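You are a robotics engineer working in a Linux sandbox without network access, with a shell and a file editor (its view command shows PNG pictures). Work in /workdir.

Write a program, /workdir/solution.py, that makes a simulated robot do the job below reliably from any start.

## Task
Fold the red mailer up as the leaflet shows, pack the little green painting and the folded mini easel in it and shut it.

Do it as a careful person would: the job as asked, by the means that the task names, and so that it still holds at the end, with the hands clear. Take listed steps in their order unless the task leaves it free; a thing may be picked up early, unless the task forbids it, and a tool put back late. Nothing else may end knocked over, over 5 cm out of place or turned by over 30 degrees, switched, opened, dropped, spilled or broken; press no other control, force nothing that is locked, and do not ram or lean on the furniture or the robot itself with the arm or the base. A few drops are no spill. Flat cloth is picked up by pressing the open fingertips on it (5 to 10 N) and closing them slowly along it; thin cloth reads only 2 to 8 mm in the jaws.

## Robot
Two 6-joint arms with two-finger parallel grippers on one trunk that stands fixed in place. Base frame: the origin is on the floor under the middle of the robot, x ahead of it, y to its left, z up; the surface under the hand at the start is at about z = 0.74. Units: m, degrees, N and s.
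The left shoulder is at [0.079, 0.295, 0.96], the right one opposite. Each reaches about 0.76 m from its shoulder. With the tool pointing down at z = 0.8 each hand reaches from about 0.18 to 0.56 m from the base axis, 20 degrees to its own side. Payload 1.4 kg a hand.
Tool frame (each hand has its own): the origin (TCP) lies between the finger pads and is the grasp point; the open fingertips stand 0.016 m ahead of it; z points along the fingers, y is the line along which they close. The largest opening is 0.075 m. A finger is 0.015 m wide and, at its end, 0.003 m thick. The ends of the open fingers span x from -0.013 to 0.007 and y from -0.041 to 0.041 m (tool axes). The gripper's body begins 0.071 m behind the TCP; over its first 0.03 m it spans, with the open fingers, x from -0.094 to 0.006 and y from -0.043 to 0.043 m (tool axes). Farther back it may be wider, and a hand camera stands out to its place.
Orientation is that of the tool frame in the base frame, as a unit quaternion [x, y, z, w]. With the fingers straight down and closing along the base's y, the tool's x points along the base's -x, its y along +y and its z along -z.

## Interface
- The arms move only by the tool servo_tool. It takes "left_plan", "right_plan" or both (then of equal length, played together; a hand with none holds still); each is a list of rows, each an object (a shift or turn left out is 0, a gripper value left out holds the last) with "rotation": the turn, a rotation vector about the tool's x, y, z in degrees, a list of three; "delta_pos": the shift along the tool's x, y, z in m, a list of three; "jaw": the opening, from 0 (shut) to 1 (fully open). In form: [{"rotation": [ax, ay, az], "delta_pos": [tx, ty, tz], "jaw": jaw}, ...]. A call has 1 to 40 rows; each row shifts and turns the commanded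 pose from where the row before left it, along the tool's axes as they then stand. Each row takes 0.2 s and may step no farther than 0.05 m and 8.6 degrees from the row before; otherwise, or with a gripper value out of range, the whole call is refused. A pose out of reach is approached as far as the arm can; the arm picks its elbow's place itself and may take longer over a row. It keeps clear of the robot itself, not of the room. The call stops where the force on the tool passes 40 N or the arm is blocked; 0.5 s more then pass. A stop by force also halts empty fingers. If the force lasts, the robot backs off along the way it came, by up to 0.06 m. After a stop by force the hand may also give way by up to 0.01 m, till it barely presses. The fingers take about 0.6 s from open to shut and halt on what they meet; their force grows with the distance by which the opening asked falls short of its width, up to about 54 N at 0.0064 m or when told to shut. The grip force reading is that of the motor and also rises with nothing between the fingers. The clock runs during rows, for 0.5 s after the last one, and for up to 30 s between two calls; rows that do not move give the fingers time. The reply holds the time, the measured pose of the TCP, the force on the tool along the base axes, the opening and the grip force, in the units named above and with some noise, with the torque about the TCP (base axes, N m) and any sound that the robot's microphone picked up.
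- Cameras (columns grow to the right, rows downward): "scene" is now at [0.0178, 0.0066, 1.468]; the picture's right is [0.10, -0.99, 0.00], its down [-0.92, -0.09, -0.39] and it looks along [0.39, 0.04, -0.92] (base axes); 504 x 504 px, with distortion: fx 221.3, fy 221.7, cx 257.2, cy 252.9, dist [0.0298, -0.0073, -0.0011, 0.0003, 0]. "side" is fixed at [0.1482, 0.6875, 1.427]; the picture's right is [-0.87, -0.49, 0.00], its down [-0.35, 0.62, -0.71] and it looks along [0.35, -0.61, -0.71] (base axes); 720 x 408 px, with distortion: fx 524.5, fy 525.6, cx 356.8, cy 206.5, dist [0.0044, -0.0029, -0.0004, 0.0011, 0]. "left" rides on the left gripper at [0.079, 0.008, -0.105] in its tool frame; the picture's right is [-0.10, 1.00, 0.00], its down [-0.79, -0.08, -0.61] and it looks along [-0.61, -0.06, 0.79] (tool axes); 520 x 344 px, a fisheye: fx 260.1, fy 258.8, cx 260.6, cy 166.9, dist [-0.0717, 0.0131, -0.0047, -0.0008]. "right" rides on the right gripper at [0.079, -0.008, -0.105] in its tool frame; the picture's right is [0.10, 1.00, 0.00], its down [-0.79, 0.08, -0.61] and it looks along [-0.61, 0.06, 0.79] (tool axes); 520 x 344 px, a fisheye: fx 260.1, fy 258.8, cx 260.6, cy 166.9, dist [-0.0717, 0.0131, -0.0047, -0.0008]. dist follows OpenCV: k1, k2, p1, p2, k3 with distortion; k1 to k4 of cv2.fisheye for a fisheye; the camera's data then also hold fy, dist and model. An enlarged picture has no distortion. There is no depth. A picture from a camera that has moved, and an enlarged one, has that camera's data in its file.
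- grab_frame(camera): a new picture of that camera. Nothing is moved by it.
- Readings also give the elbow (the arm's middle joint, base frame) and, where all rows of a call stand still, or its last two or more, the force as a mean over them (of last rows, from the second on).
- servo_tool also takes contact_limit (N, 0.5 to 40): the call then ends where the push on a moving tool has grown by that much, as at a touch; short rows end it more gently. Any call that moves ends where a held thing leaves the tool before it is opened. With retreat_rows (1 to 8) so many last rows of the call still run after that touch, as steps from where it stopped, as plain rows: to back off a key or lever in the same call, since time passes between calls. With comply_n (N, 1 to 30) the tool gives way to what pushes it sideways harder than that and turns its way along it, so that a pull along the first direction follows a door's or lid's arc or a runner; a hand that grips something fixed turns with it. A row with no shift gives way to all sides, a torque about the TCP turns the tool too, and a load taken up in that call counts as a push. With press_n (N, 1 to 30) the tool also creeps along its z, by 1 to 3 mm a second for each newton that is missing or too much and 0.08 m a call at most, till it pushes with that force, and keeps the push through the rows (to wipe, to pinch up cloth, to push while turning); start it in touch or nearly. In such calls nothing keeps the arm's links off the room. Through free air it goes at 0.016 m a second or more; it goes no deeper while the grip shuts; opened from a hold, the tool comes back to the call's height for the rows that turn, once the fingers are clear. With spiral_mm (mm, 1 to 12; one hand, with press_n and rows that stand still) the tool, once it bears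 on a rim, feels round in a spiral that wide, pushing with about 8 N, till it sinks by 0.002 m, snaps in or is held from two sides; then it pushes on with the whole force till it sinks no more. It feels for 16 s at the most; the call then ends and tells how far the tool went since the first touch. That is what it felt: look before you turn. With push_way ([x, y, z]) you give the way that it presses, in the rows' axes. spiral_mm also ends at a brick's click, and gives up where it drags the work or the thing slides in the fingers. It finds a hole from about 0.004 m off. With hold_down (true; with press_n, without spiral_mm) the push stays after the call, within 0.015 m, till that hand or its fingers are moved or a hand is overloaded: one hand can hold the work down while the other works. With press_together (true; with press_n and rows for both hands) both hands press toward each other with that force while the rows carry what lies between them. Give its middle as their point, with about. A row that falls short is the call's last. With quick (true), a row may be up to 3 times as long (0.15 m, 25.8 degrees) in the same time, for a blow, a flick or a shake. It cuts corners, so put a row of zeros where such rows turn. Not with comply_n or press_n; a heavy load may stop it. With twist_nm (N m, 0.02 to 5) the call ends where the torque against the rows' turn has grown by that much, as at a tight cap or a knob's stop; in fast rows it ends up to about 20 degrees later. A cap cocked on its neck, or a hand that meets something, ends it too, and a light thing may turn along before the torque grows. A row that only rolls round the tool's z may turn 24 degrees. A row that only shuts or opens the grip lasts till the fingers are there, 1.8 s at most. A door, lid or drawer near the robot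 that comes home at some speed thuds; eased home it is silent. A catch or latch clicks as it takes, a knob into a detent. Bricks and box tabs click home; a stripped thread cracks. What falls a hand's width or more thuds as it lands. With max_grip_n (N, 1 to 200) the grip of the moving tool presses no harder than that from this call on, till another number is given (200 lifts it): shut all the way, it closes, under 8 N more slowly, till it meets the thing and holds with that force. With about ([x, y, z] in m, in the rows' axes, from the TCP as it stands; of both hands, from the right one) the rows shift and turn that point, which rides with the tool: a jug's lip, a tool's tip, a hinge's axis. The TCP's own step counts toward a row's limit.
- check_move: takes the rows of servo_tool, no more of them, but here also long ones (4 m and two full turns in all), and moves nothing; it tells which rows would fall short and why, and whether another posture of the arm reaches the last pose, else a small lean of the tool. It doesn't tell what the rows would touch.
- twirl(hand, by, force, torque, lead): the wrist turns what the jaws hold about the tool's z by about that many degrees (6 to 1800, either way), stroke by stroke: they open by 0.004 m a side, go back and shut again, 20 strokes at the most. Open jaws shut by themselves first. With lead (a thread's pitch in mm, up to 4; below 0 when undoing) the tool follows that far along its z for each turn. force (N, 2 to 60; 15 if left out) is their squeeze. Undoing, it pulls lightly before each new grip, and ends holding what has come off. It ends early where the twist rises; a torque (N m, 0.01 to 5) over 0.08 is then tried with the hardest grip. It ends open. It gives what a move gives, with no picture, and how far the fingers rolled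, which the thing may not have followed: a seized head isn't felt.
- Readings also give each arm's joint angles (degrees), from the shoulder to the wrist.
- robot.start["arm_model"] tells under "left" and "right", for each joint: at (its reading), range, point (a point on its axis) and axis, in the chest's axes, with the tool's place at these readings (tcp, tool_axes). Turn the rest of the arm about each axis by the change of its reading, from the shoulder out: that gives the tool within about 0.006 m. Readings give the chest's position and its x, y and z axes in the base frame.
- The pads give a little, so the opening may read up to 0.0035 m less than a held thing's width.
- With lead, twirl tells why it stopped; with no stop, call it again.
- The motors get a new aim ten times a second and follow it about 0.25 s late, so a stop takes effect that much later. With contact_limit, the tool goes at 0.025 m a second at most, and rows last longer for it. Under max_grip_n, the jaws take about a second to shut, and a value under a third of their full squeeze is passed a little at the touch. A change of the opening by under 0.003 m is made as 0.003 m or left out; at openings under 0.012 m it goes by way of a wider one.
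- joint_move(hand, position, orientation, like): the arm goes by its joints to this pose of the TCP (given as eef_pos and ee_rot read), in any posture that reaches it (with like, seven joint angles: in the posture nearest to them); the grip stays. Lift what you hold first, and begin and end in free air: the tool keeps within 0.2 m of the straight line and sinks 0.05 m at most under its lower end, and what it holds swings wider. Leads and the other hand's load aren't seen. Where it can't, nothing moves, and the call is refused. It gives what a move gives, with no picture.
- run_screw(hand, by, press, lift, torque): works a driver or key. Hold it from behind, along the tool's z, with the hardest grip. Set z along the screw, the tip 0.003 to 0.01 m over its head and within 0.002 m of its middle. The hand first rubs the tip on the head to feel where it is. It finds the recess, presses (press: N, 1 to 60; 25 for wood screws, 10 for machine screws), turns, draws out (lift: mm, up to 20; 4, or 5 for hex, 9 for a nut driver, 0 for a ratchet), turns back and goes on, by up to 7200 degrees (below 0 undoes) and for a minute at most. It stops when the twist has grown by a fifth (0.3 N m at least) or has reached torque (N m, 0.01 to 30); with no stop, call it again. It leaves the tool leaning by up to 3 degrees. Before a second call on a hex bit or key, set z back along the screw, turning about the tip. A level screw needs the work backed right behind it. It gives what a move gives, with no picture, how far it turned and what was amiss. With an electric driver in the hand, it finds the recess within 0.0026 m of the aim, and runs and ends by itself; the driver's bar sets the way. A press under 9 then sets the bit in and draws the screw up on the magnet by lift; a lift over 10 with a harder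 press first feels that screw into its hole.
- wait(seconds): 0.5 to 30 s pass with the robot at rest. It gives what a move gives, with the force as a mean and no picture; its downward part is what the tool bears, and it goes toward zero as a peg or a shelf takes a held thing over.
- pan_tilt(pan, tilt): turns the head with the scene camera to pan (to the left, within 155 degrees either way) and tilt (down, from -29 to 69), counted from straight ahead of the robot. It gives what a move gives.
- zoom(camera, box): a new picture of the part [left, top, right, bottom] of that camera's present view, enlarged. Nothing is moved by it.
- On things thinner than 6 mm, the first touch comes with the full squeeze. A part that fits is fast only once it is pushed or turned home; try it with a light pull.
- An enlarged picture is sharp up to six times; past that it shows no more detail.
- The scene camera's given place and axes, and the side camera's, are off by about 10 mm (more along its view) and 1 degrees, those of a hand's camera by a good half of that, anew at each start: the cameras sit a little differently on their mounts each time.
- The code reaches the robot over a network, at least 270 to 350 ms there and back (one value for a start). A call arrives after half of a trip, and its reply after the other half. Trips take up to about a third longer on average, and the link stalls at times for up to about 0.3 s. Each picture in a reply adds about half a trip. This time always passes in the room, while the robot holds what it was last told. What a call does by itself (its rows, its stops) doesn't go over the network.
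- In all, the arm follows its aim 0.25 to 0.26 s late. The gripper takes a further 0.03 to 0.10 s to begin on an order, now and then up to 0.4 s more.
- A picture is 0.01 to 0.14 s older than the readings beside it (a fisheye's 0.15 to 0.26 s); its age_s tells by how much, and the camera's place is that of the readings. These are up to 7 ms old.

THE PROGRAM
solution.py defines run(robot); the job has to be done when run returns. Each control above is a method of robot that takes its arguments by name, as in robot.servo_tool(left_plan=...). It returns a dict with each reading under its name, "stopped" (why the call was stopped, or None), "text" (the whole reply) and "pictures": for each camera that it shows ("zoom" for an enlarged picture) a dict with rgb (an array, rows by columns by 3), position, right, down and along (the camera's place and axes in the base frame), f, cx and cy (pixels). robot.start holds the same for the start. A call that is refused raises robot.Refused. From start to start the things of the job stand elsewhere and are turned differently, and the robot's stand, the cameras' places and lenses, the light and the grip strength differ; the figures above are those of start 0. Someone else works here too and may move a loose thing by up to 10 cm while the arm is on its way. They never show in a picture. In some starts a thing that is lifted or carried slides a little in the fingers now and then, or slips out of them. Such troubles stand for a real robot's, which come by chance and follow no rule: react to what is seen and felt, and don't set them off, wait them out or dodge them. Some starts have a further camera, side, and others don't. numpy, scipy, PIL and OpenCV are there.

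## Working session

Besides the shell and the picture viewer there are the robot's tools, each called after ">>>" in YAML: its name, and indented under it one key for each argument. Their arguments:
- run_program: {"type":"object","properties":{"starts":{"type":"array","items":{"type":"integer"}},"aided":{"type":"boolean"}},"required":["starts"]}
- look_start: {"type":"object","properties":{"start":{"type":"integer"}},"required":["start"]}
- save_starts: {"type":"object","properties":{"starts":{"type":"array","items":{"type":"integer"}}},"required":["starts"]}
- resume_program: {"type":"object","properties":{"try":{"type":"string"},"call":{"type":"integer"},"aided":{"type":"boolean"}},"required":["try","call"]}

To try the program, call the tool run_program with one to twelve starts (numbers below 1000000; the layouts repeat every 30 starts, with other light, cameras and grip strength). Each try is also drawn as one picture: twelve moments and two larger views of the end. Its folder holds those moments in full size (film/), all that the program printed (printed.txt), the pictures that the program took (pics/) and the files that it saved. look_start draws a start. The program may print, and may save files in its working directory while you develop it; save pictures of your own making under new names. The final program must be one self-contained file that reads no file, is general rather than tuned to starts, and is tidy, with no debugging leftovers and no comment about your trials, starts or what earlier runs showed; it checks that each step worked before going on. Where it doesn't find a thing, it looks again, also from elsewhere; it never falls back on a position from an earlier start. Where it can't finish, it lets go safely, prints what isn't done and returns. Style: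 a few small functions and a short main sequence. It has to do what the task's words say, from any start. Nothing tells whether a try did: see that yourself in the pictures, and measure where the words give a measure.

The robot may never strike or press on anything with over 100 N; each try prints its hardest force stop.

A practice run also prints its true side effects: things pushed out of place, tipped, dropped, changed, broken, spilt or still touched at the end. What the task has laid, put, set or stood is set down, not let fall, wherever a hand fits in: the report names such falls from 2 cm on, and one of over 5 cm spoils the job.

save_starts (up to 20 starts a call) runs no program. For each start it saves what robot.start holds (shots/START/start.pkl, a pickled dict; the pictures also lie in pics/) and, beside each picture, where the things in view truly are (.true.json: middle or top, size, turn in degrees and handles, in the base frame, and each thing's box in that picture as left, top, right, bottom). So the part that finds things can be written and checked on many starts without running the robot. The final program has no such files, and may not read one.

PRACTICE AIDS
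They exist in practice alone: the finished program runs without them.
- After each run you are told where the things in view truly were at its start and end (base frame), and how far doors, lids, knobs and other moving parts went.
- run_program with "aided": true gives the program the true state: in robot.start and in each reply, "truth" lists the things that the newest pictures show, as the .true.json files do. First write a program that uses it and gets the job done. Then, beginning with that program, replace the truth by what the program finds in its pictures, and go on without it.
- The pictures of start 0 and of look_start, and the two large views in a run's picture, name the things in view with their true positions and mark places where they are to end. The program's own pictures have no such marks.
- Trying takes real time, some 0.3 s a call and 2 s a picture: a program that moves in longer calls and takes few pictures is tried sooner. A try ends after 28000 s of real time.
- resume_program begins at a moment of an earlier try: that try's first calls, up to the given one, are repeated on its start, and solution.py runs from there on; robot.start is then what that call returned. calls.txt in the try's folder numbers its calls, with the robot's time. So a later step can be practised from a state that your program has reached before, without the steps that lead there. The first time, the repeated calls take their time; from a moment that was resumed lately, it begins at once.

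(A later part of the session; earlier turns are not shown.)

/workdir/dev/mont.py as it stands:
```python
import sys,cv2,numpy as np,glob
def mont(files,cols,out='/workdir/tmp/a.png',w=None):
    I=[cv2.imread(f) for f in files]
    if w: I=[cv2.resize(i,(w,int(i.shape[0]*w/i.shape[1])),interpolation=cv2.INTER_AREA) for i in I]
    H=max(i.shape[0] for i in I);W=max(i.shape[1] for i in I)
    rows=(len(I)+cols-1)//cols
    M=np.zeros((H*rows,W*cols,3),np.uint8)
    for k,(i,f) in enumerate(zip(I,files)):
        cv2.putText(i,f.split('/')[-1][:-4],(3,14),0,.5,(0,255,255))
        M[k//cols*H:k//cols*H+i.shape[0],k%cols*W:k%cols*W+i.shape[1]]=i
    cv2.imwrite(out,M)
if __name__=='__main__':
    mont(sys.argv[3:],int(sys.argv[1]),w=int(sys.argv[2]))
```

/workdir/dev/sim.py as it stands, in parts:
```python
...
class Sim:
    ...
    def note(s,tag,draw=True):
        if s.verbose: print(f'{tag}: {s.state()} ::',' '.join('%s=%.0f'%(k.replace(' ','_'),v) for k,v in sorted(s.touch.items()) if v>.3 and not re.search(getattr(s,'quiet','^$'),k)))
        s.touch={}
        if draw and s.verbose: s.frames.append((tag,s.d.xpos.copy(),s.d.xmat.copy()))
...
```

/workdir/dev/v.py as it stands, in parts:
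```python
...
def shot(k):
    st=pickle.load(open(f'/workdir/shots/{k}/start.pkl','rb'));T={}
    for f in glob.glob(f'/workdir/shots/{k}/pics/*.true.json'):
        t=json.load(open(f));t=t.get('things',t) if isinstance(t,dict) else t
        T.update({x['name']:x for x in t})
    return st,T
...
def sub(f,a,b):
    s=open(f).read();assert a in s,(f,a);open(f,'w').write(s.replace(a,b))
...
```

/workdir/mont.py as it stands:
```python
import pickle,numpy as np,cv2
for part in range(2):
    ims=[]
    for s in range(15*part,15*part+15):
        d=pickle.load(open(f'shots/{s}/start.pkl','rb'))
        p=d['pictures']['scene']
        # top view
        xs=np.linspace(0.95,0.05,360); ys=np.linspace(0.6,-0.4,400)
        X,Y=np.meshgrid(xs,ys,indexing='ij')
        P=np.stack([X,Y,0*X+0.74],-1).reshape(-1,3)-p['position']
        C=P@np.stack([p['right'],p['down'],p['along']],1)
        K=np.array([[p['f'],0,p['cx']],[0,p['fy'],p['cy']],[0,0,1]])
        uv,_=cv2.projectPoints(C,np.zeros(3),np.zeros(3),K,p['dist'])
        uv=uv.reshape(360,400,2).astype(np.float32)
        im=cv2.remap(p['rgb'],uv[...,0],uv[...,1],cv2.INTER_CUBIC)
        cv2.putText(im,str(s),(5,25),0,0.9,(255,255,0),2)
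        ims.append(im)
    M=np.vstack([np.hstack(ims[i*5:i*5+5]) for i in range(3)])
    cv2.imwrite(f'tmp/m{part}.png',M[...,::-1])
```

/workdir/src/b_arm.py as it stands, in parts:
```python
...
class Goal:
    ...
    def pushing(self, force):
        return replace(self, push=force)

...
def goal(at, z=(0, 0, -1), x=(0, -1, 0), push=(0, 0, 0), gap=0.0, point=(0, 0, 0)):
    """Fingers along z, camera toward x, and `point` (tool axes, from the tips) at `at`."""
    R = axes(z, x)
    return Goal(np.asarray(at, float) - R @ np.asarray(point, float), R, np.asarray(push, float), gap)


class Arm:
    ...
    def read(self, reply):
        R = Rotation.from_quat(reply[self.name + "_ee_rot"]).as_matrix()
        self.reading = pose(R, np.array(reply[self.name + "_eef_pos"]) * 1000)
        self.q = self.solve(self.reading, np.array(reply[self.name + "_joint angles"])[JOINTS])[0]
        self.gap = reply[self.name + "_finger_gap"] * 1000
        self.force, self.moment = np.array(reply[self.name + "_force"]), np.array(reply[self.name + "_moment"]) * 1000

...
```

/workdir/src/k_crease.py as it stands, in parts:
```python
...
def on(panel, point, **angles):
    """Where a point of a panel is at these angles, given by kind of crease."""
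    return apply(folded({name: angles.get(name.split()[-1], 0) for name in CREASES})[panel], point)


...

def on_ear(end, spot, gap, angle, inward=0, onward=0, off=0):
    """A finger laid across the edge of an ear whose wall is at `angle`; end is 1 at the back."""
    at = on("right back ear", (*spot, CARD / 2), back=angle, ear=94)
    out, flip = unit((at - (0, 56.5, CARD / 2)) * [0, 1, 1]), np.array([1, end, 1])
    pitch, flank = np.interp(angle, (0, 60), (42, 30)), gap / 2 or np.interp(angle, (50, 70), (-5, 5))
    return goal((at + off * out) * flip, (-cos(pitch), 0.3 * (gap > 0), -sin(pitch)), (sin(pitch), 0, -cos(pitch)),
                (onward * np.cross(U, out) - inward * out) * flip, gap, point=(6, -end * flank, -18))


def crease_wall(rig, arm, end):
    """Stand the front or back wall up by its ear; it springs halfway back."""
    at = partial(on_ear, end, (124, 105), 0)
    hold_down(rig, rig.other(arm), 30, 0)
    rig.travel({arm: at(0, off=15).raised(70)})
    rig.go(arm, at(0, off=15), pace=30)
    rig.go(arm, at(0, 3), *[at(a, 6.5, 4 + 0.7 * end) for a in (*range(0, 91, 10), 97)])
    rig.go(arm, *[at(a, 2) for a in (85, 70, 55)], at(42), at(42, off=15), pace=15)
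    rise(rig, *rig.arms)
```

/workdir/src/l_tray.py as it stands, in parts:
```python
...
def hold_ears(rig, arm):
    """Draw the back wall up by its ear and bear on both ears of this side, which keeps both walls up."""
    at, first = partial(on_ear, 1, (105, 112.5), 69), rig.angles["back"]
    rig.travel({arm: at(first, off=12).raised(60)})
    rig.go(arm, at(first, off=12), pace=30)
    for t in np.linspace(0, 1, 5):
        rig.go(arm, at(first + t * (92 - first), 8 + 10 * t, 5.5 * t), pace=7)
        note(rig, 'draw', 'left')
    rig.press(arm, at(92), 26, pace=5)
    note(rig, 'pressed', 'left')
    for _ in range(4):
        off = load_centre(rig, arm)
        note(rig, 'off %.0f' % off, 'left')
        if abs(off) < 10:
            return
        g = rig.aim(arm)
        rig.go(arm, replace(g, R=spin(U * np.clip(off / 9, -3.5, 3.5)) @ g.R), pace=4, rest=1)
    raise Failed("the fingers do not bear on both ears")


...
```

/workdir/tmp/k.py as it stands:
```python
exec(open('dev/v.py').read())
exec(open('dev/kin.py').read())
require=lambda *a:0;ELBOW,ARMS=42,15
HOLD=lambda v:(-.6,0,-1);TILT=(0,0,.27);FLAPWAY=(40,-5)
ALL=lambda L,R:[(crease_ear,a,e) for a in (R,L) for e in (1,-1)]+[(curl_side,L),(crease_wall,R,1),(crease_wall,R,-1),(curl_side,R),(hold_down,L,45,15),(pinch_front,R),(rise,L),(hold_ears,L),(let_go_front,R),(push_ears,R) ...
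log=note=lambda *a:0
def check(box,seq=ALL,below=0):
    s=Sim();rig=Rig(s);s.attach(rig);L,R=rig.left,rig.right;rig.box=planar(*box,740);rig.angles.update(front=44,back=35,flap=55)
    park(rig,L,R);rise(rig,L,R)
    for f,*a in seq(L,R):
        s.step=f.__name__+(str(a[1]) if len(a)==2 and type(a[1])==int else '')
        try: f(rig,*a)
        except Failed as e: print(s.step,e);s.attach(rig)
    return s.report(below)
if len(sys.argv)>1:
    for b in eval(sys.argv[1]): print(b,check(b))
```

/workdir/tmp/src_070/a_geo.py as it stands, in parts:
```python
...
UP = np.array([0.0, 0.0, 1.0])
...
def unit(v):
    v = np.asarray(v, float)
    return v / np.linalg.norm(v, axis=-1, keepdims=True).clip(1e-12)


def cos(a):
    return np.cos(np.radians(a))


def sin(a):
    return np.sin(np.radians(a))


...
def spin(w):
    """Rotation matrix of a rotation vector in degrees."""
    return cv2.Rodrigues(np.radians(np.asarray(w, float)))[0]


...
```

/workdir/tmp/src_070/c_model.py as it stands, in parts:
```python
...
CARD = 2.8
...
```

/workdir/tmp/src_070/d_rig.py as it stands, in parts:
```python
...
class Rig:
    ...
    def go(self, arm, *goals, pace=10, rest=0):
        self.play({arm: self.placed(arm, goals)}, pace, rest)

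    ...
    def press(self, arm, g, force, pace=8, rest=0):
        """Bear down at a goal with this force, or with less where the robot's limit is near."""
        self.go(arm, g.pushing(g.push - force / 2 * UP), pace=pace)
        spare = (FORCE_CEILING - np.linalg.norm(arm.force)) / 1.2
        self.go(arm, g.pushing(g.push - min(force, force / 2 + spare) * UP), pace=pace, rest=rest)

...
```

View /workdir/tmp/a.png

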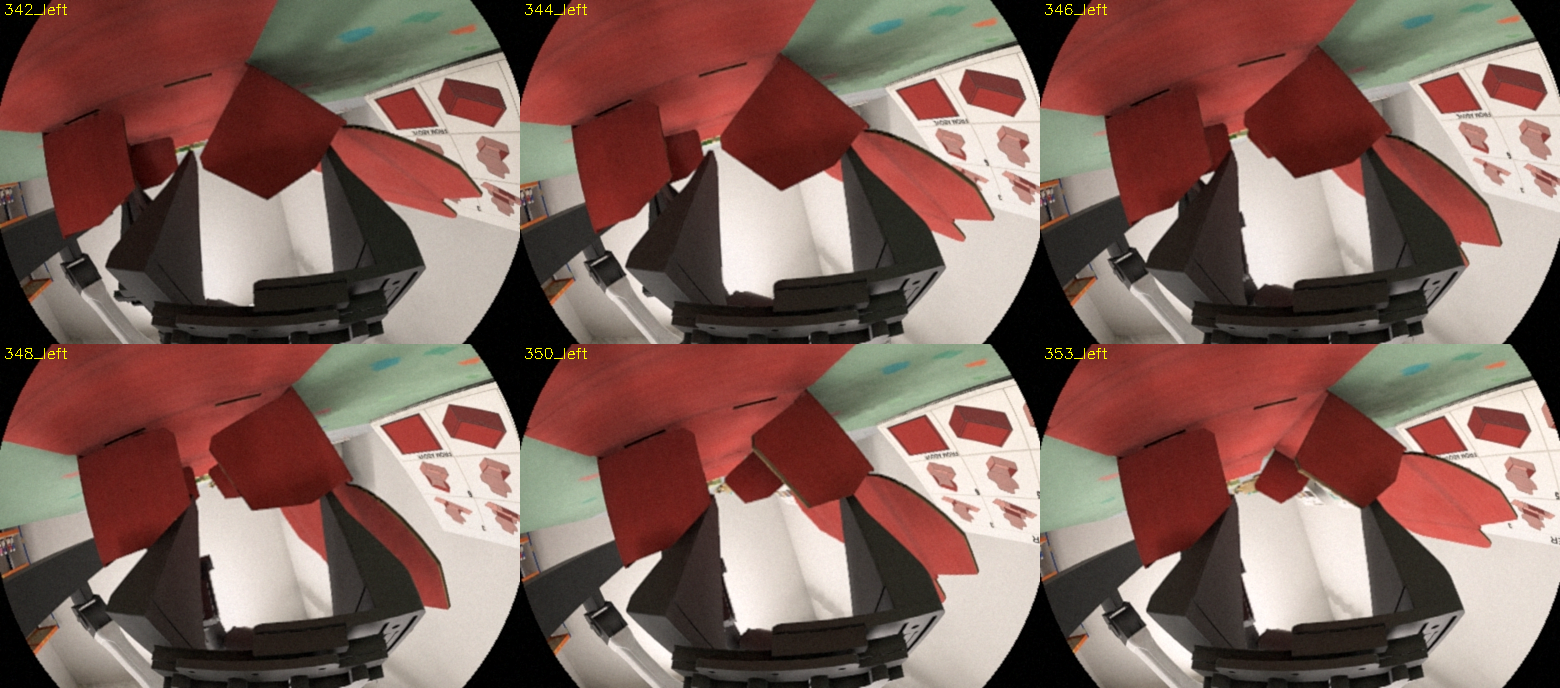

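```bash
cd /workdir; cat > tmp/p.py <<'E'
exec(open('dev/v.py').read())
s=open('src/k_crease.py').read()
a=s.index('def on_ear');b=s.index('def crease_wall')
s=s[:a]+'''def on_ear(end, spot, gap, angle, inward=0, onward=0, off=0, roll=0):
    """A finger laid across the edge of an ear whose wall is at `angle`; end is 1 at the back."""
    at = on("right back ear", (*spot, CARD / 2), back=angle, ear=97)
    out, flip, R = unit((at - (0, 56.5, CARD / 2)) * [0, 1, 1]), np.array([1, end, 1]), spin(U * roll)
    pitch, flank = np.interp(angle, (0, 60), (42, 30)), gap / 2 or np.interp(angle, (50, 70), (-5, 5))
    along, across = (-cos(pitch), 0.3 * (gap > 0), -sin(pitch)), (sin(pitch), 0, -cos(pitch))
    return goal((at + off * out) * flip, R @ along, R @ across, (onward * np.cross(U, out) - inward * out) * flip, gap,
                point=(6, -end * flank, -18))


'''+s[b:]
open('src/k_crease.py','w').write(s)
sub('src/l_tray.py','''at(first + t * (92 - first), 8 + 10 * t, 5.5 * t)''','at(first + t * (92 - first), 8 + 10 * t, 6.5 * t, roll=-12 * min(1, 2 * t))')
sub('src/l_tray.py','''    rig.press(arm, at(92), 26, pace=5)''','''    rig.go(arm, at(92).pushing(-24 * UP), pace=5)''')
E
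python3 tmp/p.py; python3 tmp/k.py "[(380,10,-91),(430,10,-91)]"; ./mk2 dev/e13.py
```

```text
(380, 10, -91) 
(430, 10, -91) 
```

>>> resume_program:
  try: "070_start5"
  call: 275
  aided: true

```text
start 5: the program ran to its end; ended at 702 s after 37 calls; force stops 0; side effects: mailer front is still touched; mailer left back ear is still touched; mailer left front ear is still touched; picture: runs/088_start5/film.png
truly, at the start (base frame, m): red mailer middle [0.384, 0.215, 0.741], turned -75.0 degrees; little green painting middle [0.294, -0.011, 0.748], turned -44.0 degrees; red mailer inside top [0.388, 0.216, 0.743], turned -75.0 degrees; folded mini easel middle [0.467, -0.094, 0.749], turned -11.0 degrees; red mailer front wall middle [0.302, 0.192, 0.741], turned to 0.0 degrees (shut 90.0, open 0.0); red mailer left front ear middle [0.274, 0.299, 0.741], turned to -0.0 degrees (shut 90.0, open 0.0); red mailer left outer wall middle [0.353, 0.329, 0.741], turned to -0.0 degrees (shut 90.0, open 0.0); red mailer right front ear middle [0.332, 0.087, 0.741], turned to -0.0 degrees (shut 90.0, open 0.0); red mailer left wall top middle [0.344, 0.361, 0.741], turned to 0.0 degrees (shut 90.0, open 0.0); red mailer back wall middle [0.468, 0.238, 0.741], turned to -0.0 degrees (shut 90.0, open 0.0); red mailer right outer wall middle [0.416, 0.101, 0.741], turned to -0.0 degrees (shut 90.0, open 0.0); red mailer left back ear middle [0.437, 0.344, 0.741], turned to 0.0 degrees (shut 90.0, open 0.0); red mailer left inner wall middle [0.336, 0.392, 0.741], turned to 0.0 degrees (shut 90.0, open 0.0); red mailer right wall top middle [0.424, 0.07, 0.741], turned to 0.0 degrees (shut 90.0, open 0.0); red mailer right back ear middle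 [0.495, 0.132, 0.741], turned to 0.0 degrees (shut 90.0, open 0.0); poured clock face middle [0.565, -0.585, 0.788], turned -90.0 degrees
truly, at the end (base frame, m): red mailer middle [0.42, 0.008, 0.741], turned -89.0 degrees; little green painting middle [0.41, -0.409, 0.748], turned -108.0 degrees; red mailer inside top [0.424, 0.008, 0.743], turned -89.0 degrees; folded mini easel middle [0.402, -0.32, 0.749], turned -94.0 degrees; red mailer left back ear middle [0.459, 0.1, 0.775], turned to 76.8 degrees (shut 90.0, open 0.0); red mailer right front ear middle [0.388, -0.084, 0.771], turned to 74.8 degrees (shut 90.0, open 0.0); red mailer front wall middle [0.362, 0.007, 0.771], turned to 87.5 degrees (shut 90.0, open 0.0); red mailer left front ear middle [0.385, 0.097, 0.771], turned to 78.9 degrees (shut 90.0, open 0.0); red mailer left outer wall middle [0.417, 0.126, 0.742], turned to 0.3 degrees (shut 90.0, open 0.0); red mailer left lid wing middle [0.508, 0.109, 0.851], turned to -1.3 degrees (shut 90.0, open 0.0); red mailer back wall middle [0.485, 0.01, 0.77], turned to 73.5 degrees (shut 90.0, open 0.0); red mailer right outer wall middle [0.422, -0.11, 0.742], turned to 0.1 degrees (shut 90.0, open 0.0); red mailer left wall top middle [0.416, 0.159, 0.742], turned to 2.1 degrees (shut 90.0, open 0.0); red mailer right back ear middle [0.462, -0.075, 0.776], turned to 90.8 degrees (shut 90.0, open 0.0); red mailer lid middle [0.509, 0.01, 0.851], turned to -0.4 degrees (shut 90.0, open 0.0); red mailer left inner wall middle [0.416, 0.191, 0.748], turned to 10.5 degrees (shut 90.0, open 0.0)
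truly, parts that move: red mailer front wall turns from 90 (shut) to 0 (open) degrees: 0 at the start, 0 to 88.7 on the way, 87.5 at the end; red mailer left front ear turns from 90 (shut) to 0 (open) degrees: -0 at the start, -0 to 145.3 on the way, 78.9 at the end; red mailer left outer wall turns from 90 (shut) to 0 (open) degrees: -0 at the start, -0 to 0.6 on the way, 0.3 at the end; red mailer right front ear turns from 90 (shut) to 0 (open) degrees: -0 at the start, -0 to 74.8 on the way, 74.8 at the end; red mailer left wall top turns from 90 (shut) to 0 (open) degrees: 0 at the start, 0 to 2.1 on the way, 2.1 at the end; red mailer back wall turns from 90 (shut) to 0 (open) degrees: -0 at the start, -0 to 92.4 on the way, 73.5 at the end; red mailer right outer wall turns from 90 (shut) to 0 (open) degrees: -0 at the start, -0 to 0.1 on the way, 0.1 at the end; red mailer left back ear turns from 90 (shut) to 0 (open) degrees: 0 at the start, 0 to 143 on the way, 76.8 at the end
 | box 0 0 y-0 t0 | back=47 lbe=73 | g 2.4 61.5 f 15 21
 | box 0 0 y-0 t0 | lbe=91 | g 2.4 0.0 f 12 3
draw | box 0 0 y0 t0 | front=87 back=41 rfe=75 rbe=91 rt=2 lfe=91 lbe=96 lt=2 | R[ 1 -2 -3] f[ 0  0 11] g2.4 m70 L[ 0 -1 -3] f[1 1 7] g69.5 m150
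draw | box 0 0 y0 t0 | back=50 lbe=92 | R[ 1 -2 -3] f[ 2  0 11] g2.4 m80 L[ 2  2 -4] f[0 4 4] g69.5 m240
draw | box 0 0 y0 t0 | back=58 lbe=88 | R[ 1 -2 -3] f[ 1 -1 11] g2.4 m50 L[ 3  6 -5] f[0 4 6] g69.4 m300
draw | box 0 0 y0 t0 | back=66 lbe=85 | R[ 0 -2 -3] f[ 2  0 11] g2.4 m60 L[ 4  8 -4] f[0 3 9] g69.4 m360
draw | box 0 0 y0 t0 | back=72 | R[ 0 -2 -4] f[ 1  0 11] g2.4 m60 L[ 5 15 -2] f[ 0  2 12] g69.4 m389
pressed | box 0 0 y0 t0 | back=77 lbe=87 | R[ 0 -2 -4] f[ 0 -1 12] g2.4 m-39 L[ 4  5 -4] f[ 2  5 20] g68.7 m-881
off -44 | box 0 0 y0 t0 |  | R[ 0 -2 -4] f[ 0 -1 12] g2.4 m-39 L[ 4  5 -4] f[ 2  5 20] g68.7 m-881
off 36 | box 0 0 y0 t0 | back=72 lbe=91 | R[ 0 -2 -4] f[ 1  0 13] g2.4 m80 L[ 3 11 -3] f[ 0  1 15] g69.5 m549
off -42 | box 0 0 y0 t0 | back=75 lfe=82 lbe=83 | R[ 0 -2 -4] f[ 1  0 12] g2.4 m-0 L[ 5  7 -5] f[ 1  6 21] g68.7 m-881
off 39 | box 0 0 y0 t0 | back=70 lbe=86 | R[ 0 -2 -4] f[ 1 -3 12] g2.4 m80 L[ 5 12 -4] f[ 0  1 15] g69.5 m569
FAILED the fingers do not bear on both ears
```

```bash
cd /workdir; cat > tmp/p.py <<'E'
exec(open('dev/v.py').read())
sub('src/l_tray.py','''at(first + t * (92 - first), 8 + 10 * t, 6.5 * t, roll=-12 * min(1, 2 * t))''','at(first + t * (96 - first), 8 + 5 * t, 9.5 * t, roll=-12 * min(1, 2 * t))')
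sub('src/l_tray.py','''at(92).pushing(-24 * UP)''','''at(92).pushing(-24 * UP - 3 * V)''')
sub('src/l_tray.py','''np.clip(off / 9, -3.5, 3.5)''','''np.clip(off / 22, -2, 2)''')
E
python3 tmp/p.py; ./mk2 dev/e13.py
```

```text
(no output)
```

>>> resume_program:
  try: "070_start5"
  call: 275
  aided: true

```text
start 5: the program ran to its end; ended at 701 s after 37 calls; force stops 0; side effects: mailer front is still touched; mailer left front ear is still touched; mailer left back ear is still touched; picture: runs/089_start5/film.png
truly, at the start (base frame, m): red mailer middle [0.384, 0.215, 0.741], turned -75.0 degrees; little green painting middle [0.294, -0.011, 0.748], turned -44.0 degrees; red mailer inside top [0.388, 0.216, 0.743], turned -75.0 degrees; folded mini easel middle [0.467, -0.094, 0.749], turned -11.0 degrees; red mailer front wall middle [0.302, 0.192, 0.741], turned to 0.0 degrees (shut 90.0, open 0.0); red mailer left front ear middle [0.274, 0.299, 0.741], turned to -0.0 degrees (shut 90.0, open 0.0); red mailer left outer wall middle [0.353, 0.329, 0.741], turned to -0.0 degrees (shut 90.0, open 0.0); red mailer right front ear middle [0.332, 0.087, 0.741], turned to -0.0 degrees (shut 90.0, open 0.0); red mailer left wall top middle [0.344, 0.361, 0.741], turned to 0.0 degrees (shut 90.0, open 0.0); red mailer back wall middle [0.468, 0.238, 0.741], turned to -0.0 degrees (shut 90.0, open 0.0); red mailer right outer wall middle [0.416, 0.101, 0.741], turned to -0.0 degrees (shut 90.0, open 0.0); red mailer left back ear middle [0.437, 0.344, 0.741], turned to 0.0 degrees (shut 90.0, open 0.0); red mailer left inner wall middle [0.336, 0.392, 0.741], turned to 0.0 degrees (shut 90.0, open 0.0); red mailer right wall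 top middle [0.424, 0.07, 0.741], turned to 0.0 degrees (shut 90.0, open 0.0); red mailer right back ear middle [0.495, 0.132, 0.741], turned to 0.0 degrees (shut 90.0, open 0.0); poured clock face middle [0.565, -0.585, 0.788], turned -90.0 degrees
truly, at the end (base frame, m): red mailer middle [0.42, 0.008, 0.741], turned -89.0 degrees; little green painting middle [0.41, -0.409, 0.748], turned -108.0 degrees; red mailer inside top [0.424, 0.008, 0.743], turned -89.0 degrees; folded mini easel middle [0.402, -0.32, 0.749], turned -94.0 degrees; red mailer left back ear middle [0.449, 0.089, 0.769], turned to 101.8 degrees (shut 90.0, open 0.0); red mailer right front ear middle [0.388, -0.084, 0.771], turned to 74.8 degrees (shut 90.0, open 0.0); red mailer left front ear middle [0.385, 0.093, 0.771], turned to 89.2 degrees (shut 90.0, open 0.0); red mailer front wall middle [0.362, 0.007, 0.771], turned to 87.4 degrees (shut 90.0, open 0.0); red mailer left outer wall middle [0.418, 0.126, 0.742], turned to 0.3 degrees (shut 90.0, open 0.0); red mailer left lid wing middle [0.471, 0.108, 0.856], turned to -1.3 degrees (shut 90.0, open 0.0); red mailer back wall middle [0.475, 0.009, 0.771], turned to 92.4 degrees (shut 90.0, open 0.0); red mailer right back ear middle [0.452, -0.076, 0.769], turned to 90.8 degrees (shut 90.0, open 0.0); red mailer right outer wall middle [0.422, -0.11, 0.742], turned to 0.1 degrees (shut 90.0, open 0.0); red mailer left wall top middle [0.417, 0.159, 0.742], turned to 2.1 degrees (shut 90.0, open 0.0); red mailer lid middle [0.473, 0.009, 0.855], turned to -1.2 degrees (shut 90.0, open 0.0); red mailer right wall top middle [0.423, -0.143, 0.742], turned to 1.6 degrees (shut 90.0, open 0.0)
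truly, parts that move: red mailer front wall turns from 90 (shut) to 0 (open) degrees: 0 at the start, 0 to 88.7 on the way, 87.4 at the end; red mailer left front ear turns from 90 (shut) to 0 (open) degrees: -0 at the start, -0 to 145.8 on the way, 89.2 at the end; red mailer left outer wall turns from 90 (shut) to 0 (open) degrees: -0 at the start, -0 to 0.6 on the way, 0.3 at the end; red mailer right front ear turns from 90 (shut) to 0 (open) degrees: -0 at the start, -0 to 74.8 on the way, 74.8 at the end; red mailer left wall top turns from 90 (shut) to 0 (open) degrees: 0 at the start, 0 to 2.1 on the way, 2.1 at the end; red mailer back wall turns from 90 (shut) to 0 (open) degrees: -0 at the start, -0 to 92.4 on the way, 92.4 at the end; red mailer right outer wall turns from 90 (shut) to 0 (open) degrees: -0 at the start, -0 to 0.1 on the way, 0.1 at the end; red mailer left back ear turns from 90 (shut) to 0 (open) degrees: 0 at the start, 0 to 143 on the way, 101.8 at the end
 | box 0 0 y-0 t0 | back=47 lbe=73 | g 2.4 61.5 f 15 21
 | box 0 0 y-0 t0 | lbe=91 | g 2.4 0.0 f 13 2
draw | box 0 0 y0 t0 | front=87 back=41 rfe=75 rbe=91 rt=2 lfe=91 lbe=94 lt=2 | R[ 1 -2 -3] f[ 0  0 11] g2.4 m70 L[ 0 -1 -3] f[1 1 7] g69.5 m150
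draw | box 0 0 y0 t0 | back=52 | R[ 1 -2 -3] f[ 2 -1 10] g2.4 m80 L[ 1  1 -3] f[0 4 4] g69.5 m220
draw | box 0 0 y0 t0 | back=63 lbe=92 | R[ 1 -2 -3] f[ 1 -1 11] g2.4 m40 L[ 1  3 -3] f[1 3 6] g69.4 m309
draw | box 0 0 y0 t0 | back=77 | R[ 1 -2 -4] f[ 2  0 10] g2.4 m50 L[ 1  1 -2] f[ 1  2 10] g69.4 m389
draw | box 0 0 y0 t0 | back=88 lbe=93 | R[ 0 -2 -4] f[ 1 -1 11] g2.4 m79 L[ 1  2 -2] f[ 2  0 13] g69.2 m529
pressed | box 0 0 y0 t0 | back=92 lbe=99 | R[ 0 -2 -4] f[ 1  0 12] g2.4 m-50 L[  0 -10  -8] f[ 3  1 23] g69.4 m-391
off -17 | box 0 0 y0 t0 |  | R[ 0 -2 -4] f[ 1  0 12] g2.4 m-50 L[  0 -10  -8] f[ 3  1 23] g69.4 m-391
off 18 | box 0 0 y0 t0 | lbe=104 | R[ 0 -2 -4] f[ 0 -1 10] g2.4 m-10 L[-2 -8 -6] f[ 1 -2 20] g69.4 m369
off -22 | box 0 0 y0 t0 |  | R[ 0 -2 -4] f[ 1 -1 13] g2.4 m30 L[-2 -9 -7] f[ 0  4 21] g69.0 m-471
off 26 | box 0 0 y0 t0 |  | R[ 0 -2 -4] f[ 1 -1 11] g2.4 m10 L[-2 -6 -6] f[ 0 -4 20] g69.4 m519
FAILED the fingers do not bear on both ears
```

```bash
cd /workdir; python3 dev/mont.py 3 520 $(ls runs/089_start5/pics/*left.png | sed -n '5p;6p;10p')
```

```text
(no output)
```

View /workdir/tmp/a.png

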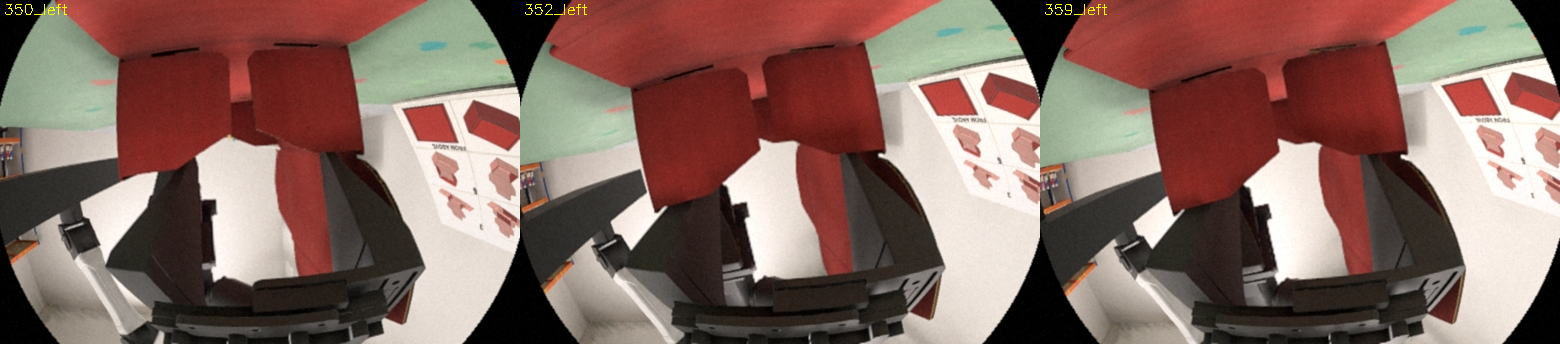

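```bash
cd /workdir; cat > tmp/p.py <<'E'
exec(open('dev/v.py').read())
sub('src/l_tray.py','''    for t in np.linspace(0, 1, 5):
        rig.go(arm, at(first + t * (96 - first), 8 + 5 * t, 9.5 * t, roll=-12 * min(1, 2 * t)), pace=7)
        note(rig, 'draw', 'left')
''','''    rig.go(arm, *[at(first + t * (96 - first), 8 + 5 * t, 9.5 * t, roll=-12 * min(1, 2 * t))
                  for t in np.linspace(0, 1, 7)], pace=7)
''')
sub('src/l_tray.py','''at(92).pushing(-24 * UP - 3 * V)''','''at(92).pushing(-24 * UP - 2 * V)''')
sub('src/l_tray.py','''np.clip(off / 22, -2, 2)''','''off / 70''')
sub('src/l_tray.py','''abs(off) < 10''','''abs(off) < 22''')
sub('src/l_tray.py',"    note(rig, 'pressed', 'left')\n",'')
E
python3 tmp/p.py; ./mk2 dev/e13.py
```

```text
(no output)
```

>>> resume_program:
  try: "070_start5"
  call: 275
  aided: true

```text
start 5: the program ran to its end; ended at 857 s after 121 calls; force stops 0; side effects: none; picture: runs/090_start5/film.png
truly, at the start (base frame, m): red mailer middle [0.384, 0.215, 0.741], turned -75.0 degrees; little green painting middle [0.294, -0.011, 0.748], turned -44.0 degrees; red mailer inside top [0.388, 0.216, 0.743], turned -75.0 degrees; folded mini easel middle [0.467, -0.094, 0.749], turned -11.0 degrees; red mailer front wall middle [0.302, 0.192, 0.741], turned to 0.0 degrees (shut 90.0, open 0.0); red mailer left front ear middle [0.274, 0.299, 0.741], turned to -0.0 degrees (shut 90.0, open 0.0); red mailer left outer wall middle [0.353, 0.329, 0.741], turned to -0.0 degrees (shut 90.0, open 0.0); red mailer right front ear middle [0.332, 0.087, 0.741], turned to -0.0 degrees (shut 90.0, open 0.0); red mailer left wall top middle [0.344, 0.361, 0.741], turned to 0.0 degrees (shut 90.0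, open 0.0); red mailer back wall middle [0.468, 0.238, 0.741], turned to -0.0 degrees (shut 90.0, open 0.0); red mailer right outer wall middle [0.416, 0.101, 0.741], turned to -0.0 degrees (shut 90.0, open 0.0); red mailer left back ear middle [0.437, 0.344, 0.741], turned to 0.0 degrees (shut 90.0, open 0.0); red mailer left inner wall middle [0.336, 0.392, 0.741], turned to 0.0 degrees (shut 90.0, open 0.0); red mailer right wall top middle [0.424, 0.07, 0.741], turned to 0.0 degrees (shut 90.0, open 0.0); red mailer right back ear middle [0.495, 0.132, 0.741], turned to 0.0 degrees (shut 90.0, open 0.0); poured clock face middle [0.565, -0.585, 0.788], turned -90.0 degrees
truly, at the end (base frame, m): red mailer middle [0.423, 0.006, 0.741], turned -89.0 degrees; little green painting middle [0.41, -0.409, 0.748], turned -108.0 degrees; red mailer inside top [0.427, 0.006, 0.743], turned -89.0 degrees; folded mini easel middle [0.399, -0.295, 0.749], turned -94.0 degrees; red mailer right lid wing middle [0.484, -0.091, 0.856], turned to -1.3 degrees (shut 90.0, open 0.0); red mailer left lid wing middle [0.479, 0.106, 0.856], turned to -1.3 degrees (shut 90.0, open 0.0); red mailer right wall top middle [0.425, -0.079, 0.801], turned to 87.1 degrees (shut 90.0, open 0.0); red mailer left wall top middle [0.42, 0.091, 0.801], turned to 85.8 degrees (shut 90.0, open 0.0); red mailer right outer wall middle [0.425, -0.083, 0.771], turned to 89.5 degrees (shut 90.0, open 0.0); red mailer right front ear middle [0.393, -0.08, 0.77], turned to 89.5 degrees (shut 90.0, open 0.0); red mailer right inner wall middle [0.425, -0.075, 0.772], turned to 92.2 degrees (shut 90.0, open 0.0); red mailer left outer wall middle [0.42, 0.094, 0.771], turned to 89.5 degrees (shut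 90.0, open 0.0); red mailer left front ear middle [0.389, 0.09, 0.77], turned to 89.5 degrees (shut 90.0, open 0.0); red mailer left inner wall middle [0.421, 0.087, 0.772], turned to 93.5 degrees (shut 90.0, open 0.0); red mailer left back ear middle [0.452, 0.092, 0.77], turned to 89.5 degrees (shut 90.0, open 0.0); red mailer tuck flap middle [0.483, 0.007, 0.936], turned to -0.3 degrees (shut 90.0, open 0.0)
truly, parts that move: red mailer front wall turns from 90 (shut) to 0 (open) degrees: 0 at the start, 0 to 89.2 on the way, 89.2 at the end; red mailer left front ear turns from 90 (shut) to 0 (open) degrees: -0 at the start, -0 to 145.4 on the way, 89.5 at the end; red mailer left outer wall turns from 90 (shut) to 0 (open) degrees: -0 at the start, -0 to 90.5 on the way, 89.5 at the end; red mailer right front ear turns from 90 (shut) to 0 (open) degrees: -0 at the start, -0 to 138.7 on the way, 89.5 at the end; red mailer left wall top turns from 90 (shut) to 0 (open) degrees: 0 at the start, 0 to 98.9 on the way, 85.8 at the end; red mailer back wall turns from 90 (shut) to 0 (open) degrees: -0 at the start, -0 to 92.4 on the way, 89.8 at the end; red mailer right outer wall turns from 90 (shut) to 0 (open) degrees: -0 at the start, -0 to 90.4 on the way, 89.5 at the end; red mailer left back ear turns from 90 (shut) to 0 (open) degrees: 0 at the start, 0 to 147.4 on the way, 89.5 at the end
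[-1 -7 -6] f[ 0 -2 21] g72.2 m9
up | box -1 1 y0 t0 | front=85 back=92 rw=-3 ro=81 rt=7 ri=17 lbe=109 | R[-2 -2 -1] f[ 1  0 -1] g50.2 m0 L[-1 -8 -7] f[-1 -1 20] g72.2 m-22
60* | box -1 1 y0 t0 | back=92 ro=90 rt=31 ri=35 | R[ 7 -1 -2] f[ 3 -3  4] g50.2 m-90 L[-1 -8 -7] f[ 0  1 21] g72.4 m-121
105* | box -1 1 y0 t0 | rt=70 ri=42 | R[6 1 0] f[0 0 3] g50.3 m-10 L[-1 -7 -7] f[ 0  0 20] g72.4 m-91
150* | box -1 1 y0 t0 | rt=90 ri=58 | R[-3  4  2] f[ 2 -2  2] g36.9 m-50 L[-1 -7 -7] f[-1  0 20] g72.4 m-51
pinch* | box -1 1 y0 t0 | rt=70 ri=110 | R[-1  5  2] f[-4  3  1] g8.5 m-209 L[-1 -6 -7] f[-1 -2 21] g72.2 m109
light | box -1 1 y0 t0 |  | R[-1  3 -2] f[ 0  0 10] g9.2 m140 L[-1 -7 -7] f[-1 -2 20] g72.2 m19
   >> heard: click, click
drag | box -1 1 y0 t0 | front=86 rt=81 ri=100 | R[-1  2 -5] f[-1  1  9] g9.4 m40 L[-1 -7 -7] f[-1 -1 19] g72.1 m49
g12 | box -1 1 y0 t0 |  | R[-1  2 -3] f[-1 -1  0] g12.4 m10 L[-1 -7 -7] f[-1 -1 19] g72.1 m-11
open | box -1 1 y0 t0 | rw=-1 | R[-2  1  0] f[ 0  0 -1] g23.5 m40 L[-1 -7 -7] f[-1  0 20] g72.1 m-51
pressed | box -1 1 y0 t0 | rt=90 ri=91 | R[ 2 -5 -5] f[ 2 -3 26] g3.1 m-60 L[-1 -6 -7] f[-2  1 18] g72.1 m-131
 | box -2 1 y-0 t0 | rfe=90 ri=92 ro=90 rt=88 lbe=88 lfe=73 | g 8.7 72.2 f 26 23
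pushed | box 1 -0 y0 t0 | back=90 ri=92 lbe=91 | R[ 0 -3 -3] f[ 0 -1 11] g8.7 m-150 L[-1  4  2] f[-1  0 -1] g54.2 m-20
up | box 7 1 y0 t0 | lo=77 lt=8 li=18 | R[ 3 -3 -3] f[ 0 -1 10] g8.7 m-160 L[-4 -1  1] f[ 0 -1  0] g50.0 m-20
60* | box 7 1 y0 t0 | lo=90 lt=30 li=30 | R[ 3 -3 -4] f[2 0 8] g8.7 m-100 L[4 1 0] f[ 4 -3  2] g49.8 m-70
105* | box 7 1 y0 t0 | lt=85 li=26 | R[ 3 -3 -4] f[ 0 -1 10] g8.7 m-130 L[3 1 1] f[1 0 3] g50.0 m-0
150* | box 7 1 y0 t0 | lt=99 li=48 | R[ 3 -3 -3] f[0 0 9] g8.7 m-70 L[-6  5  4] f[ 0 -2  3] g37.1 m-50
pinch* | box 7 2 y0 t0 | lt=70 li=110 | R[ 3 -3 -3] f[ 1 -1 10] g8.7 m30 L[-6  5  4] f[-3  2  5] g8.7 m-484
light | box 6 2 y0 t0 | lt=73 li=107 | R[ 3 -3 -3] f[1 1 9] g8.7 m-350 L[-5  3  1] f[-2  1  9] g9.4 m29
   >> heard: click, click
drag | box 6 2 y0 t0 | front=88 lt=81 li=99 | R[ 3 -3 -3] f[ 1  0 10] g8.7 m30 L[-5  3 -3] f[-1  1  7] g9.7 m80
g12 | box 5 1 y0 t0 |  | R[ 2 -2 -4] f[2 0 9] g8.7 m-150 L[-4 -1 -3] f[-2 -1  0] g11.7 m10
open | box 4 1 y0 t0 |  | R[ 1 -2 -4] f[1 0 9] g8.7 m-140 L[-4  1  0] f[ 1  1 -2] g23.8 m0
pressed | box 4 1 y0 t0 | front=89 lt=87 li=94 | R[ 1 -2 -3] f[0 1 8] g8.7 m-170 L[ 1 -7 -6] f[ 0 -3 26] g3.6 m-10
 | box 4 2 y-0 t0 | lt=86 lo=90 lfe=90 li=94 front=89 | g 19.6 3.6 f 13 26
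```

```bash
cd /workdir; head -9 runs/090_start5/printed.txt | cut -c1-200; ./sv 090; ls runs/070_start5/look_*; grep -n "click" runs/090_start5/calls.txt | head
```

```text
 | box 0 0 y-0 t0 | back=47 lbe=73 | g 2.4 61.5 f 14 20
 | box 0 0 y-0 t0 | lbe=91 | g 2.2 0.0 f 12 3
off -21 | box 0 0 y0 t0 | front=88 back=92 rfe=75 rbe=91 rt=2 lfe=91 lbe=100 lt=2 | R[ 0 -2 -4] f[ 1  0 12] g2.2 m-60 L[ 0 -9 -7] f[ 1  2 22] g69.2 m-461
opened | box 0 0 y0 t0 | back=90 lbe=103 | R[ 0 -2 -4] f[ 1  0 10] g2.2 m-20 L[-2 -7 -5] f[ 1 -3 23] g72.2 m149
let go | box 0 0 y0 t0 | back=91 lbe=105 li=10 | R[ 0  2 -1] f[ 0 -3 -1] g12.2 m30 L[-2 -8 -6] f[ 1 -3 22] g72.2 m69
 | box 0 0 y-0 t0 | lbe=105 back=91 | g 12.2 72.2 f 12 23
pushed | box 0 0 y0 t0 | front=87 rfe=90 lbe=107 | R[-1  5 -1] f[ 0  0 -1] g54.2 m30 L[-1 -7 -6] f[ 0 -2 21] g72.2 m9
up | box -1 1 y0 t0 | front=85 back=92 rw=-3 ro=81 rt=7 ri=17 lbe=109 | R[-2 -2 -1] f[ 1  0 -1] g50.2 m0 L[-1 -8 -7] f[-1 -1 20] g72.2 m-22
60* | box -1 1 y0 t0 | back=92 ro=90 rt=31 ri=35 | R[ 7 -1 -2] f[ 3 -3  4] g50.2 m-90 L[-1 -8 -7] f[ 0  1 21] g72.4 m-121
/workdir/runs/090_start5
held:298 pinch:324 pinch:367 tray:396 
runs/070_start5/look_01.pkl
runs/070_start5/look_02.pkl
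runs/070_start5/look_03.pkl
runs/070_start5/look_04.pkl
runs/070_start5/look_05.pkl
runs/070_start5/look_06.pkl
runs/070_start5/look_07.pkl
runs/070_start5/look_08.pkl
runs/070_start5/look_09.pkl
runs/070_start5/look_10.pkl
runs/070_start5/look_11.pkl
runs/070_start5/look_12.pkl
runs/070_start5/look_13.pkl
runs/070_start5/look_14.pkl
runs/070_start5/look_15.pkl
```

```bash
cd /workdir; ls runs/070_start17/pics/*.png | wc -l; grep -n -i "grab\|zoom\|max_grip" runs/070_start17/calls.txt | sed -n '19,45p' | cut -c1-150; python3 -c "
exec(open('dev/v.py').read())
for k in (1,17,4,5,10):
    T=shot(k)[1];print(k,T['folded mini easel'])
"
```

```text
68
43:43 92.9 s zoom
46:46 96.0 s zoom
48:48 102.0 s grab_frame
60:60 125.5 s zoom
62:62 131.4 s grab_frame
71:71 150.7 s zoom
73:73 155.7 s grab_frame
79:79 170.5 s zoom
81:81 175.9 s grab_frame
88:88 192.0 s zoom
89:89 192.5 s zoom
95:95 208.6 s zoom
101:101 224.4 s zoom
108:108 240.2 s zoom
114:114 256.0 s zoom
117:117 264.1 s grab_frame
119:119 269.1 s grab_frame
121:121 274.1 s grab_frame
123:123 279.1 s grab_frame
125:125 282.7 s grab_frame
127:127 286.2 s grab_frame
129:129 289.6 s grab_frame
131:131 294.6 s grab_frame
134:134 305.6 s grab_frame
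136:136 310.6 s grab_frame
138:138 315.6 s grab_frame
140:140 320.6 s grab_frame
1 {'name': 'folded mini easel', 'centre': [0.509, -0.091, 0.749], 'size': [0.048, 0.09, 0.018], 'yaw': 114.0, 'tilt': 0, 'foot_top_z': [0.74, 0.758], 'box': [164, 183, 206, 214]}
17 {'name': 'folded mini easel', 'centre': [0.437, -0.234, 0.749], 'size': [0.048, 0.09, 0.018], 'yaw': 113.0, 'tilt': 0, 'foot_top_z': [0.74, 0.758], 'box': [91, 143, 128, 183]}
4 {'name': 'folded mini easel', 'centre': [0.686, -0.047, 0.749], 'size': [0.048, 0.09, 0.018], 'yaw': -78.0, 'tilt': 0, 'foot_top_z': [0.74, 0.758]}
5 {'name': 'folded mini easel', 'centre': [0.467, -0.094, 0.749], 'size': [0.048, 0.09, 0.018], 'yaw': -11.0, 'tilt': 0, 'foot_top_z': [0.74, 0.758], 'box': [73, 160, 114, 187]}
10 {'name': 'folded mini easel', 'centre': [0.646, -0.089, 0.749], 'size': [0.048, 0.09, 0.018], 'yaw': -153.0, 'tilt': 0, 'foot_top_z': [0.74, 0.758]}
```

```bash
cd /workdir; sed -n '44,88p' runs/070_start17/calls.txt | cut -c1-110 | tr '\n' ';'; ls runs/070_start17/pics/*.png | sed -n '19,30p' | tr '\n' ' '; python3 dev/mont.py 4 400 $(ls runs/070_start17/pics/*.png | sed -n '20,27p')
```

```text
44 94.3 s wait;45 95.7 s wait;46 96.0 s zoom;47 101.6 s servo_tool;48 102.0 s grab_frame;49 105.6 s servo_tool;50 108.0 s servo_tool;51 109.5 s servo_tool;52 112.5 s servo_tool;53 113.5 s servo_tool;54 116.9 s servo_tool;55 117.9 s joint_move;56 119.6 s servo_tool;57 121.6 s servo_tool;58 124.1 s servo_tool;59 125.1 s joint_move;60 125.5 s zoom;61 131.1 s servo_tool;62 131.4 s grab_frame;63 135.1 s servo_tool;64 137.1 s servo_tool;65 138.7 s servo_tool;66 142.8 s servo_tool;67 144.4 s servo_tool;68 145.6 s servo_tool;69 147.9 s servo_tool;70 150.3 s servo_tool;71 150.7 s zoom;72 155.4 s servo_tool;73 155.7 s grab_frame;74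 159.4 s servo_tool;75 163.4 s servo_tool;76 164.9 s servo_tool;77 166.9 s servo_tool;78 170.1 s servo_tool;79 170.5 s zoom;80 175.6 s servo_tool;81 175.9 s grab_frame;82 179.6 s servo_tool;83 183.4 s servo_tool;84 184.8 s servo_tool;85 186.9 s servo_tool;86 190.3 s servo_tool;87 191.7 s wait;88 192.0 s zoom;runs/070_start17/pics/044_left.png runs/070_start17/pics/047_left.png runs/070_start17/pics/049_left.png runs/070_start17/pics/052_left.png runs/070_start17/pics/057_zoom.png runs/070_start17/pics/060_zoom.png runs/070_start17/pics/063_right.png runs/070_start17/pics/078_zoom.png runs/070_start17/pics/081_right.png runs/070_start17/pics/092_zoom.png runs/070_start17/pics/094_right.png runs/070_start17/pics/102_zoom.png 
```

View /workdir/tmp/a.png

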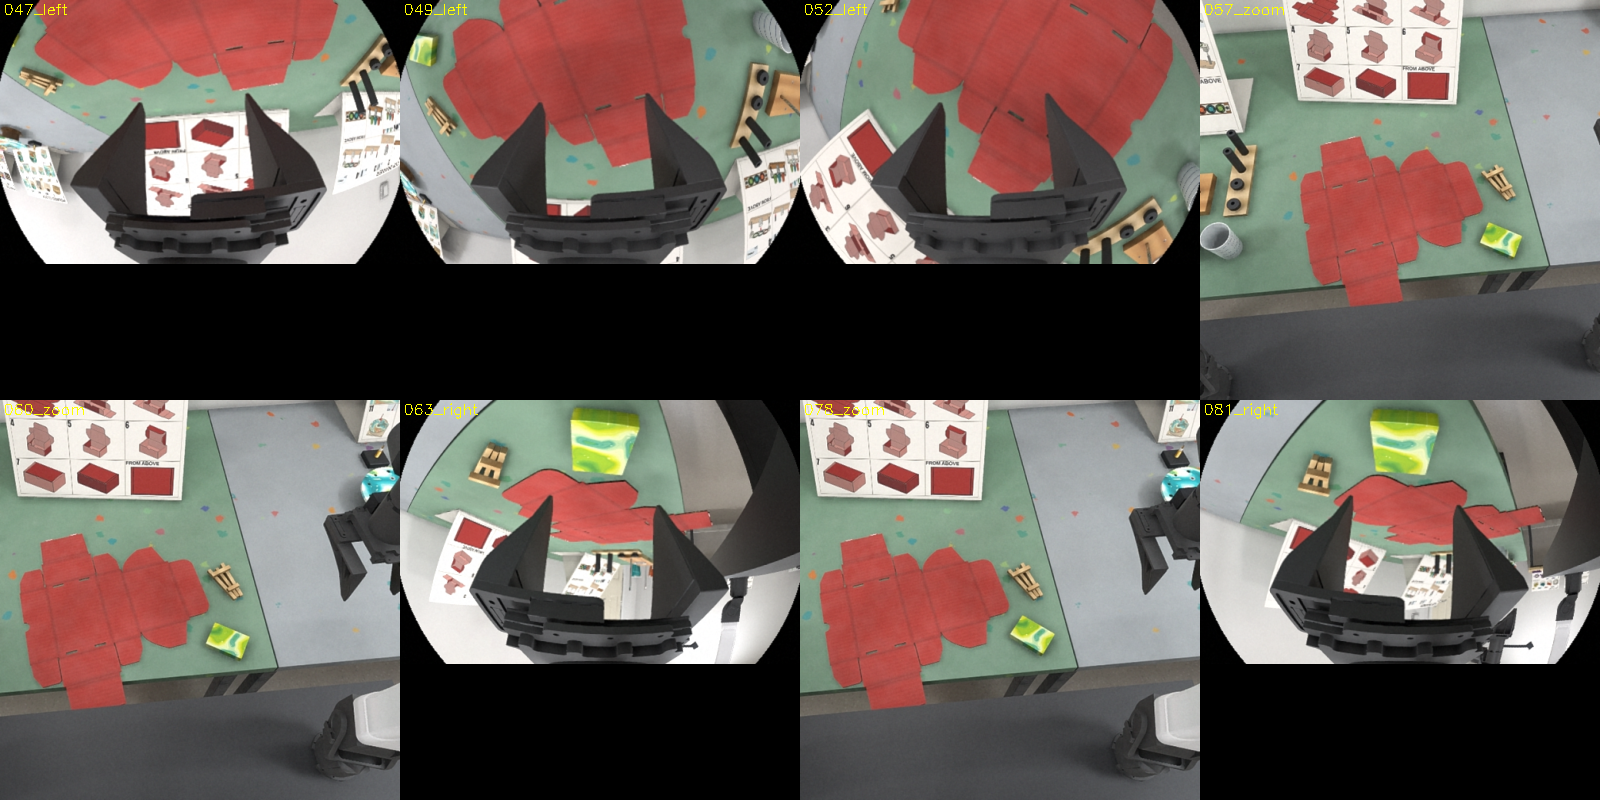

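```bash
cd /workdir; head -8 runs/070_start17/printed.txt | cut -c1-260;head -4 runs/070_start1/printed.txt | cut -c1-260;  ls runs/070_start1/pics/*.png | sed -n '23,33p' | tr '\n' ' '; python3 dev/mont.py 3 520 runs/070_start17/pics/094_right.png $(ls runs/070_start17/pics/*right.png | sed -n '13p') $(ls runs/070_start1/pics/*right.png | sed -n '11,12p') $(ls runs/070_start5/pics/*right.png | sed -n '11p') $(ls runs/070_start4/pics/*right.png | sed -n '11p')
```

```text
table 216.0 688.0 [-13.    1.1]
gap 51.5 24.1    >> stopped in row 5 (right hand): the held thing left the tool; the commanded pose is now the measured onet: 113.5
FAILED the painting is not in the hand
gap 52.1 3.9 gap 0.0 5.9 FAILED the easel is not in the hand
gap 0.0 5.5 FAILED the easel is not in the hand
216.0 688.0
r8:209 r8:143 l8:100 r8:71 crease_ear | box 2 2 y-0 t0 | rfe=91 | g 0.0 0.0 f 34 32
crease_ear | box -5 4 y0 t0 | lfe=91 | g 0.0 0.0 f 32 15
table 192.0 512.0 [ 0.7 -2.6]
gap 51.7 4.6 gap 0.0 5.2 FAILED the easel is not in the hand
gap 28.3 4.8 192.0 652.0
r8:127 l8:59 r10:56 l10:46 crease_ear | box 4 4 y1 t0 | rfe=91 | g 0.0 0.0 f 14 33
runs/070_start1/pics/057_zoom.png runs/070_start1/pics/060_zoom.png runs/070_start1/pics/063_right.png runs/070_start1/pics/076_zoom.png runs/070_start1/pics/079_right.png runs/070_start1/pics/087_zoom.png runs/070_start1/pics/089_right.png runs/070_start1/pics/102_zoom.png runs/070_start1/pics/103_zoom.png runs/070_start1/pics/110_zoom.png runs/070_start1/pics/118_zoom.png 
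```

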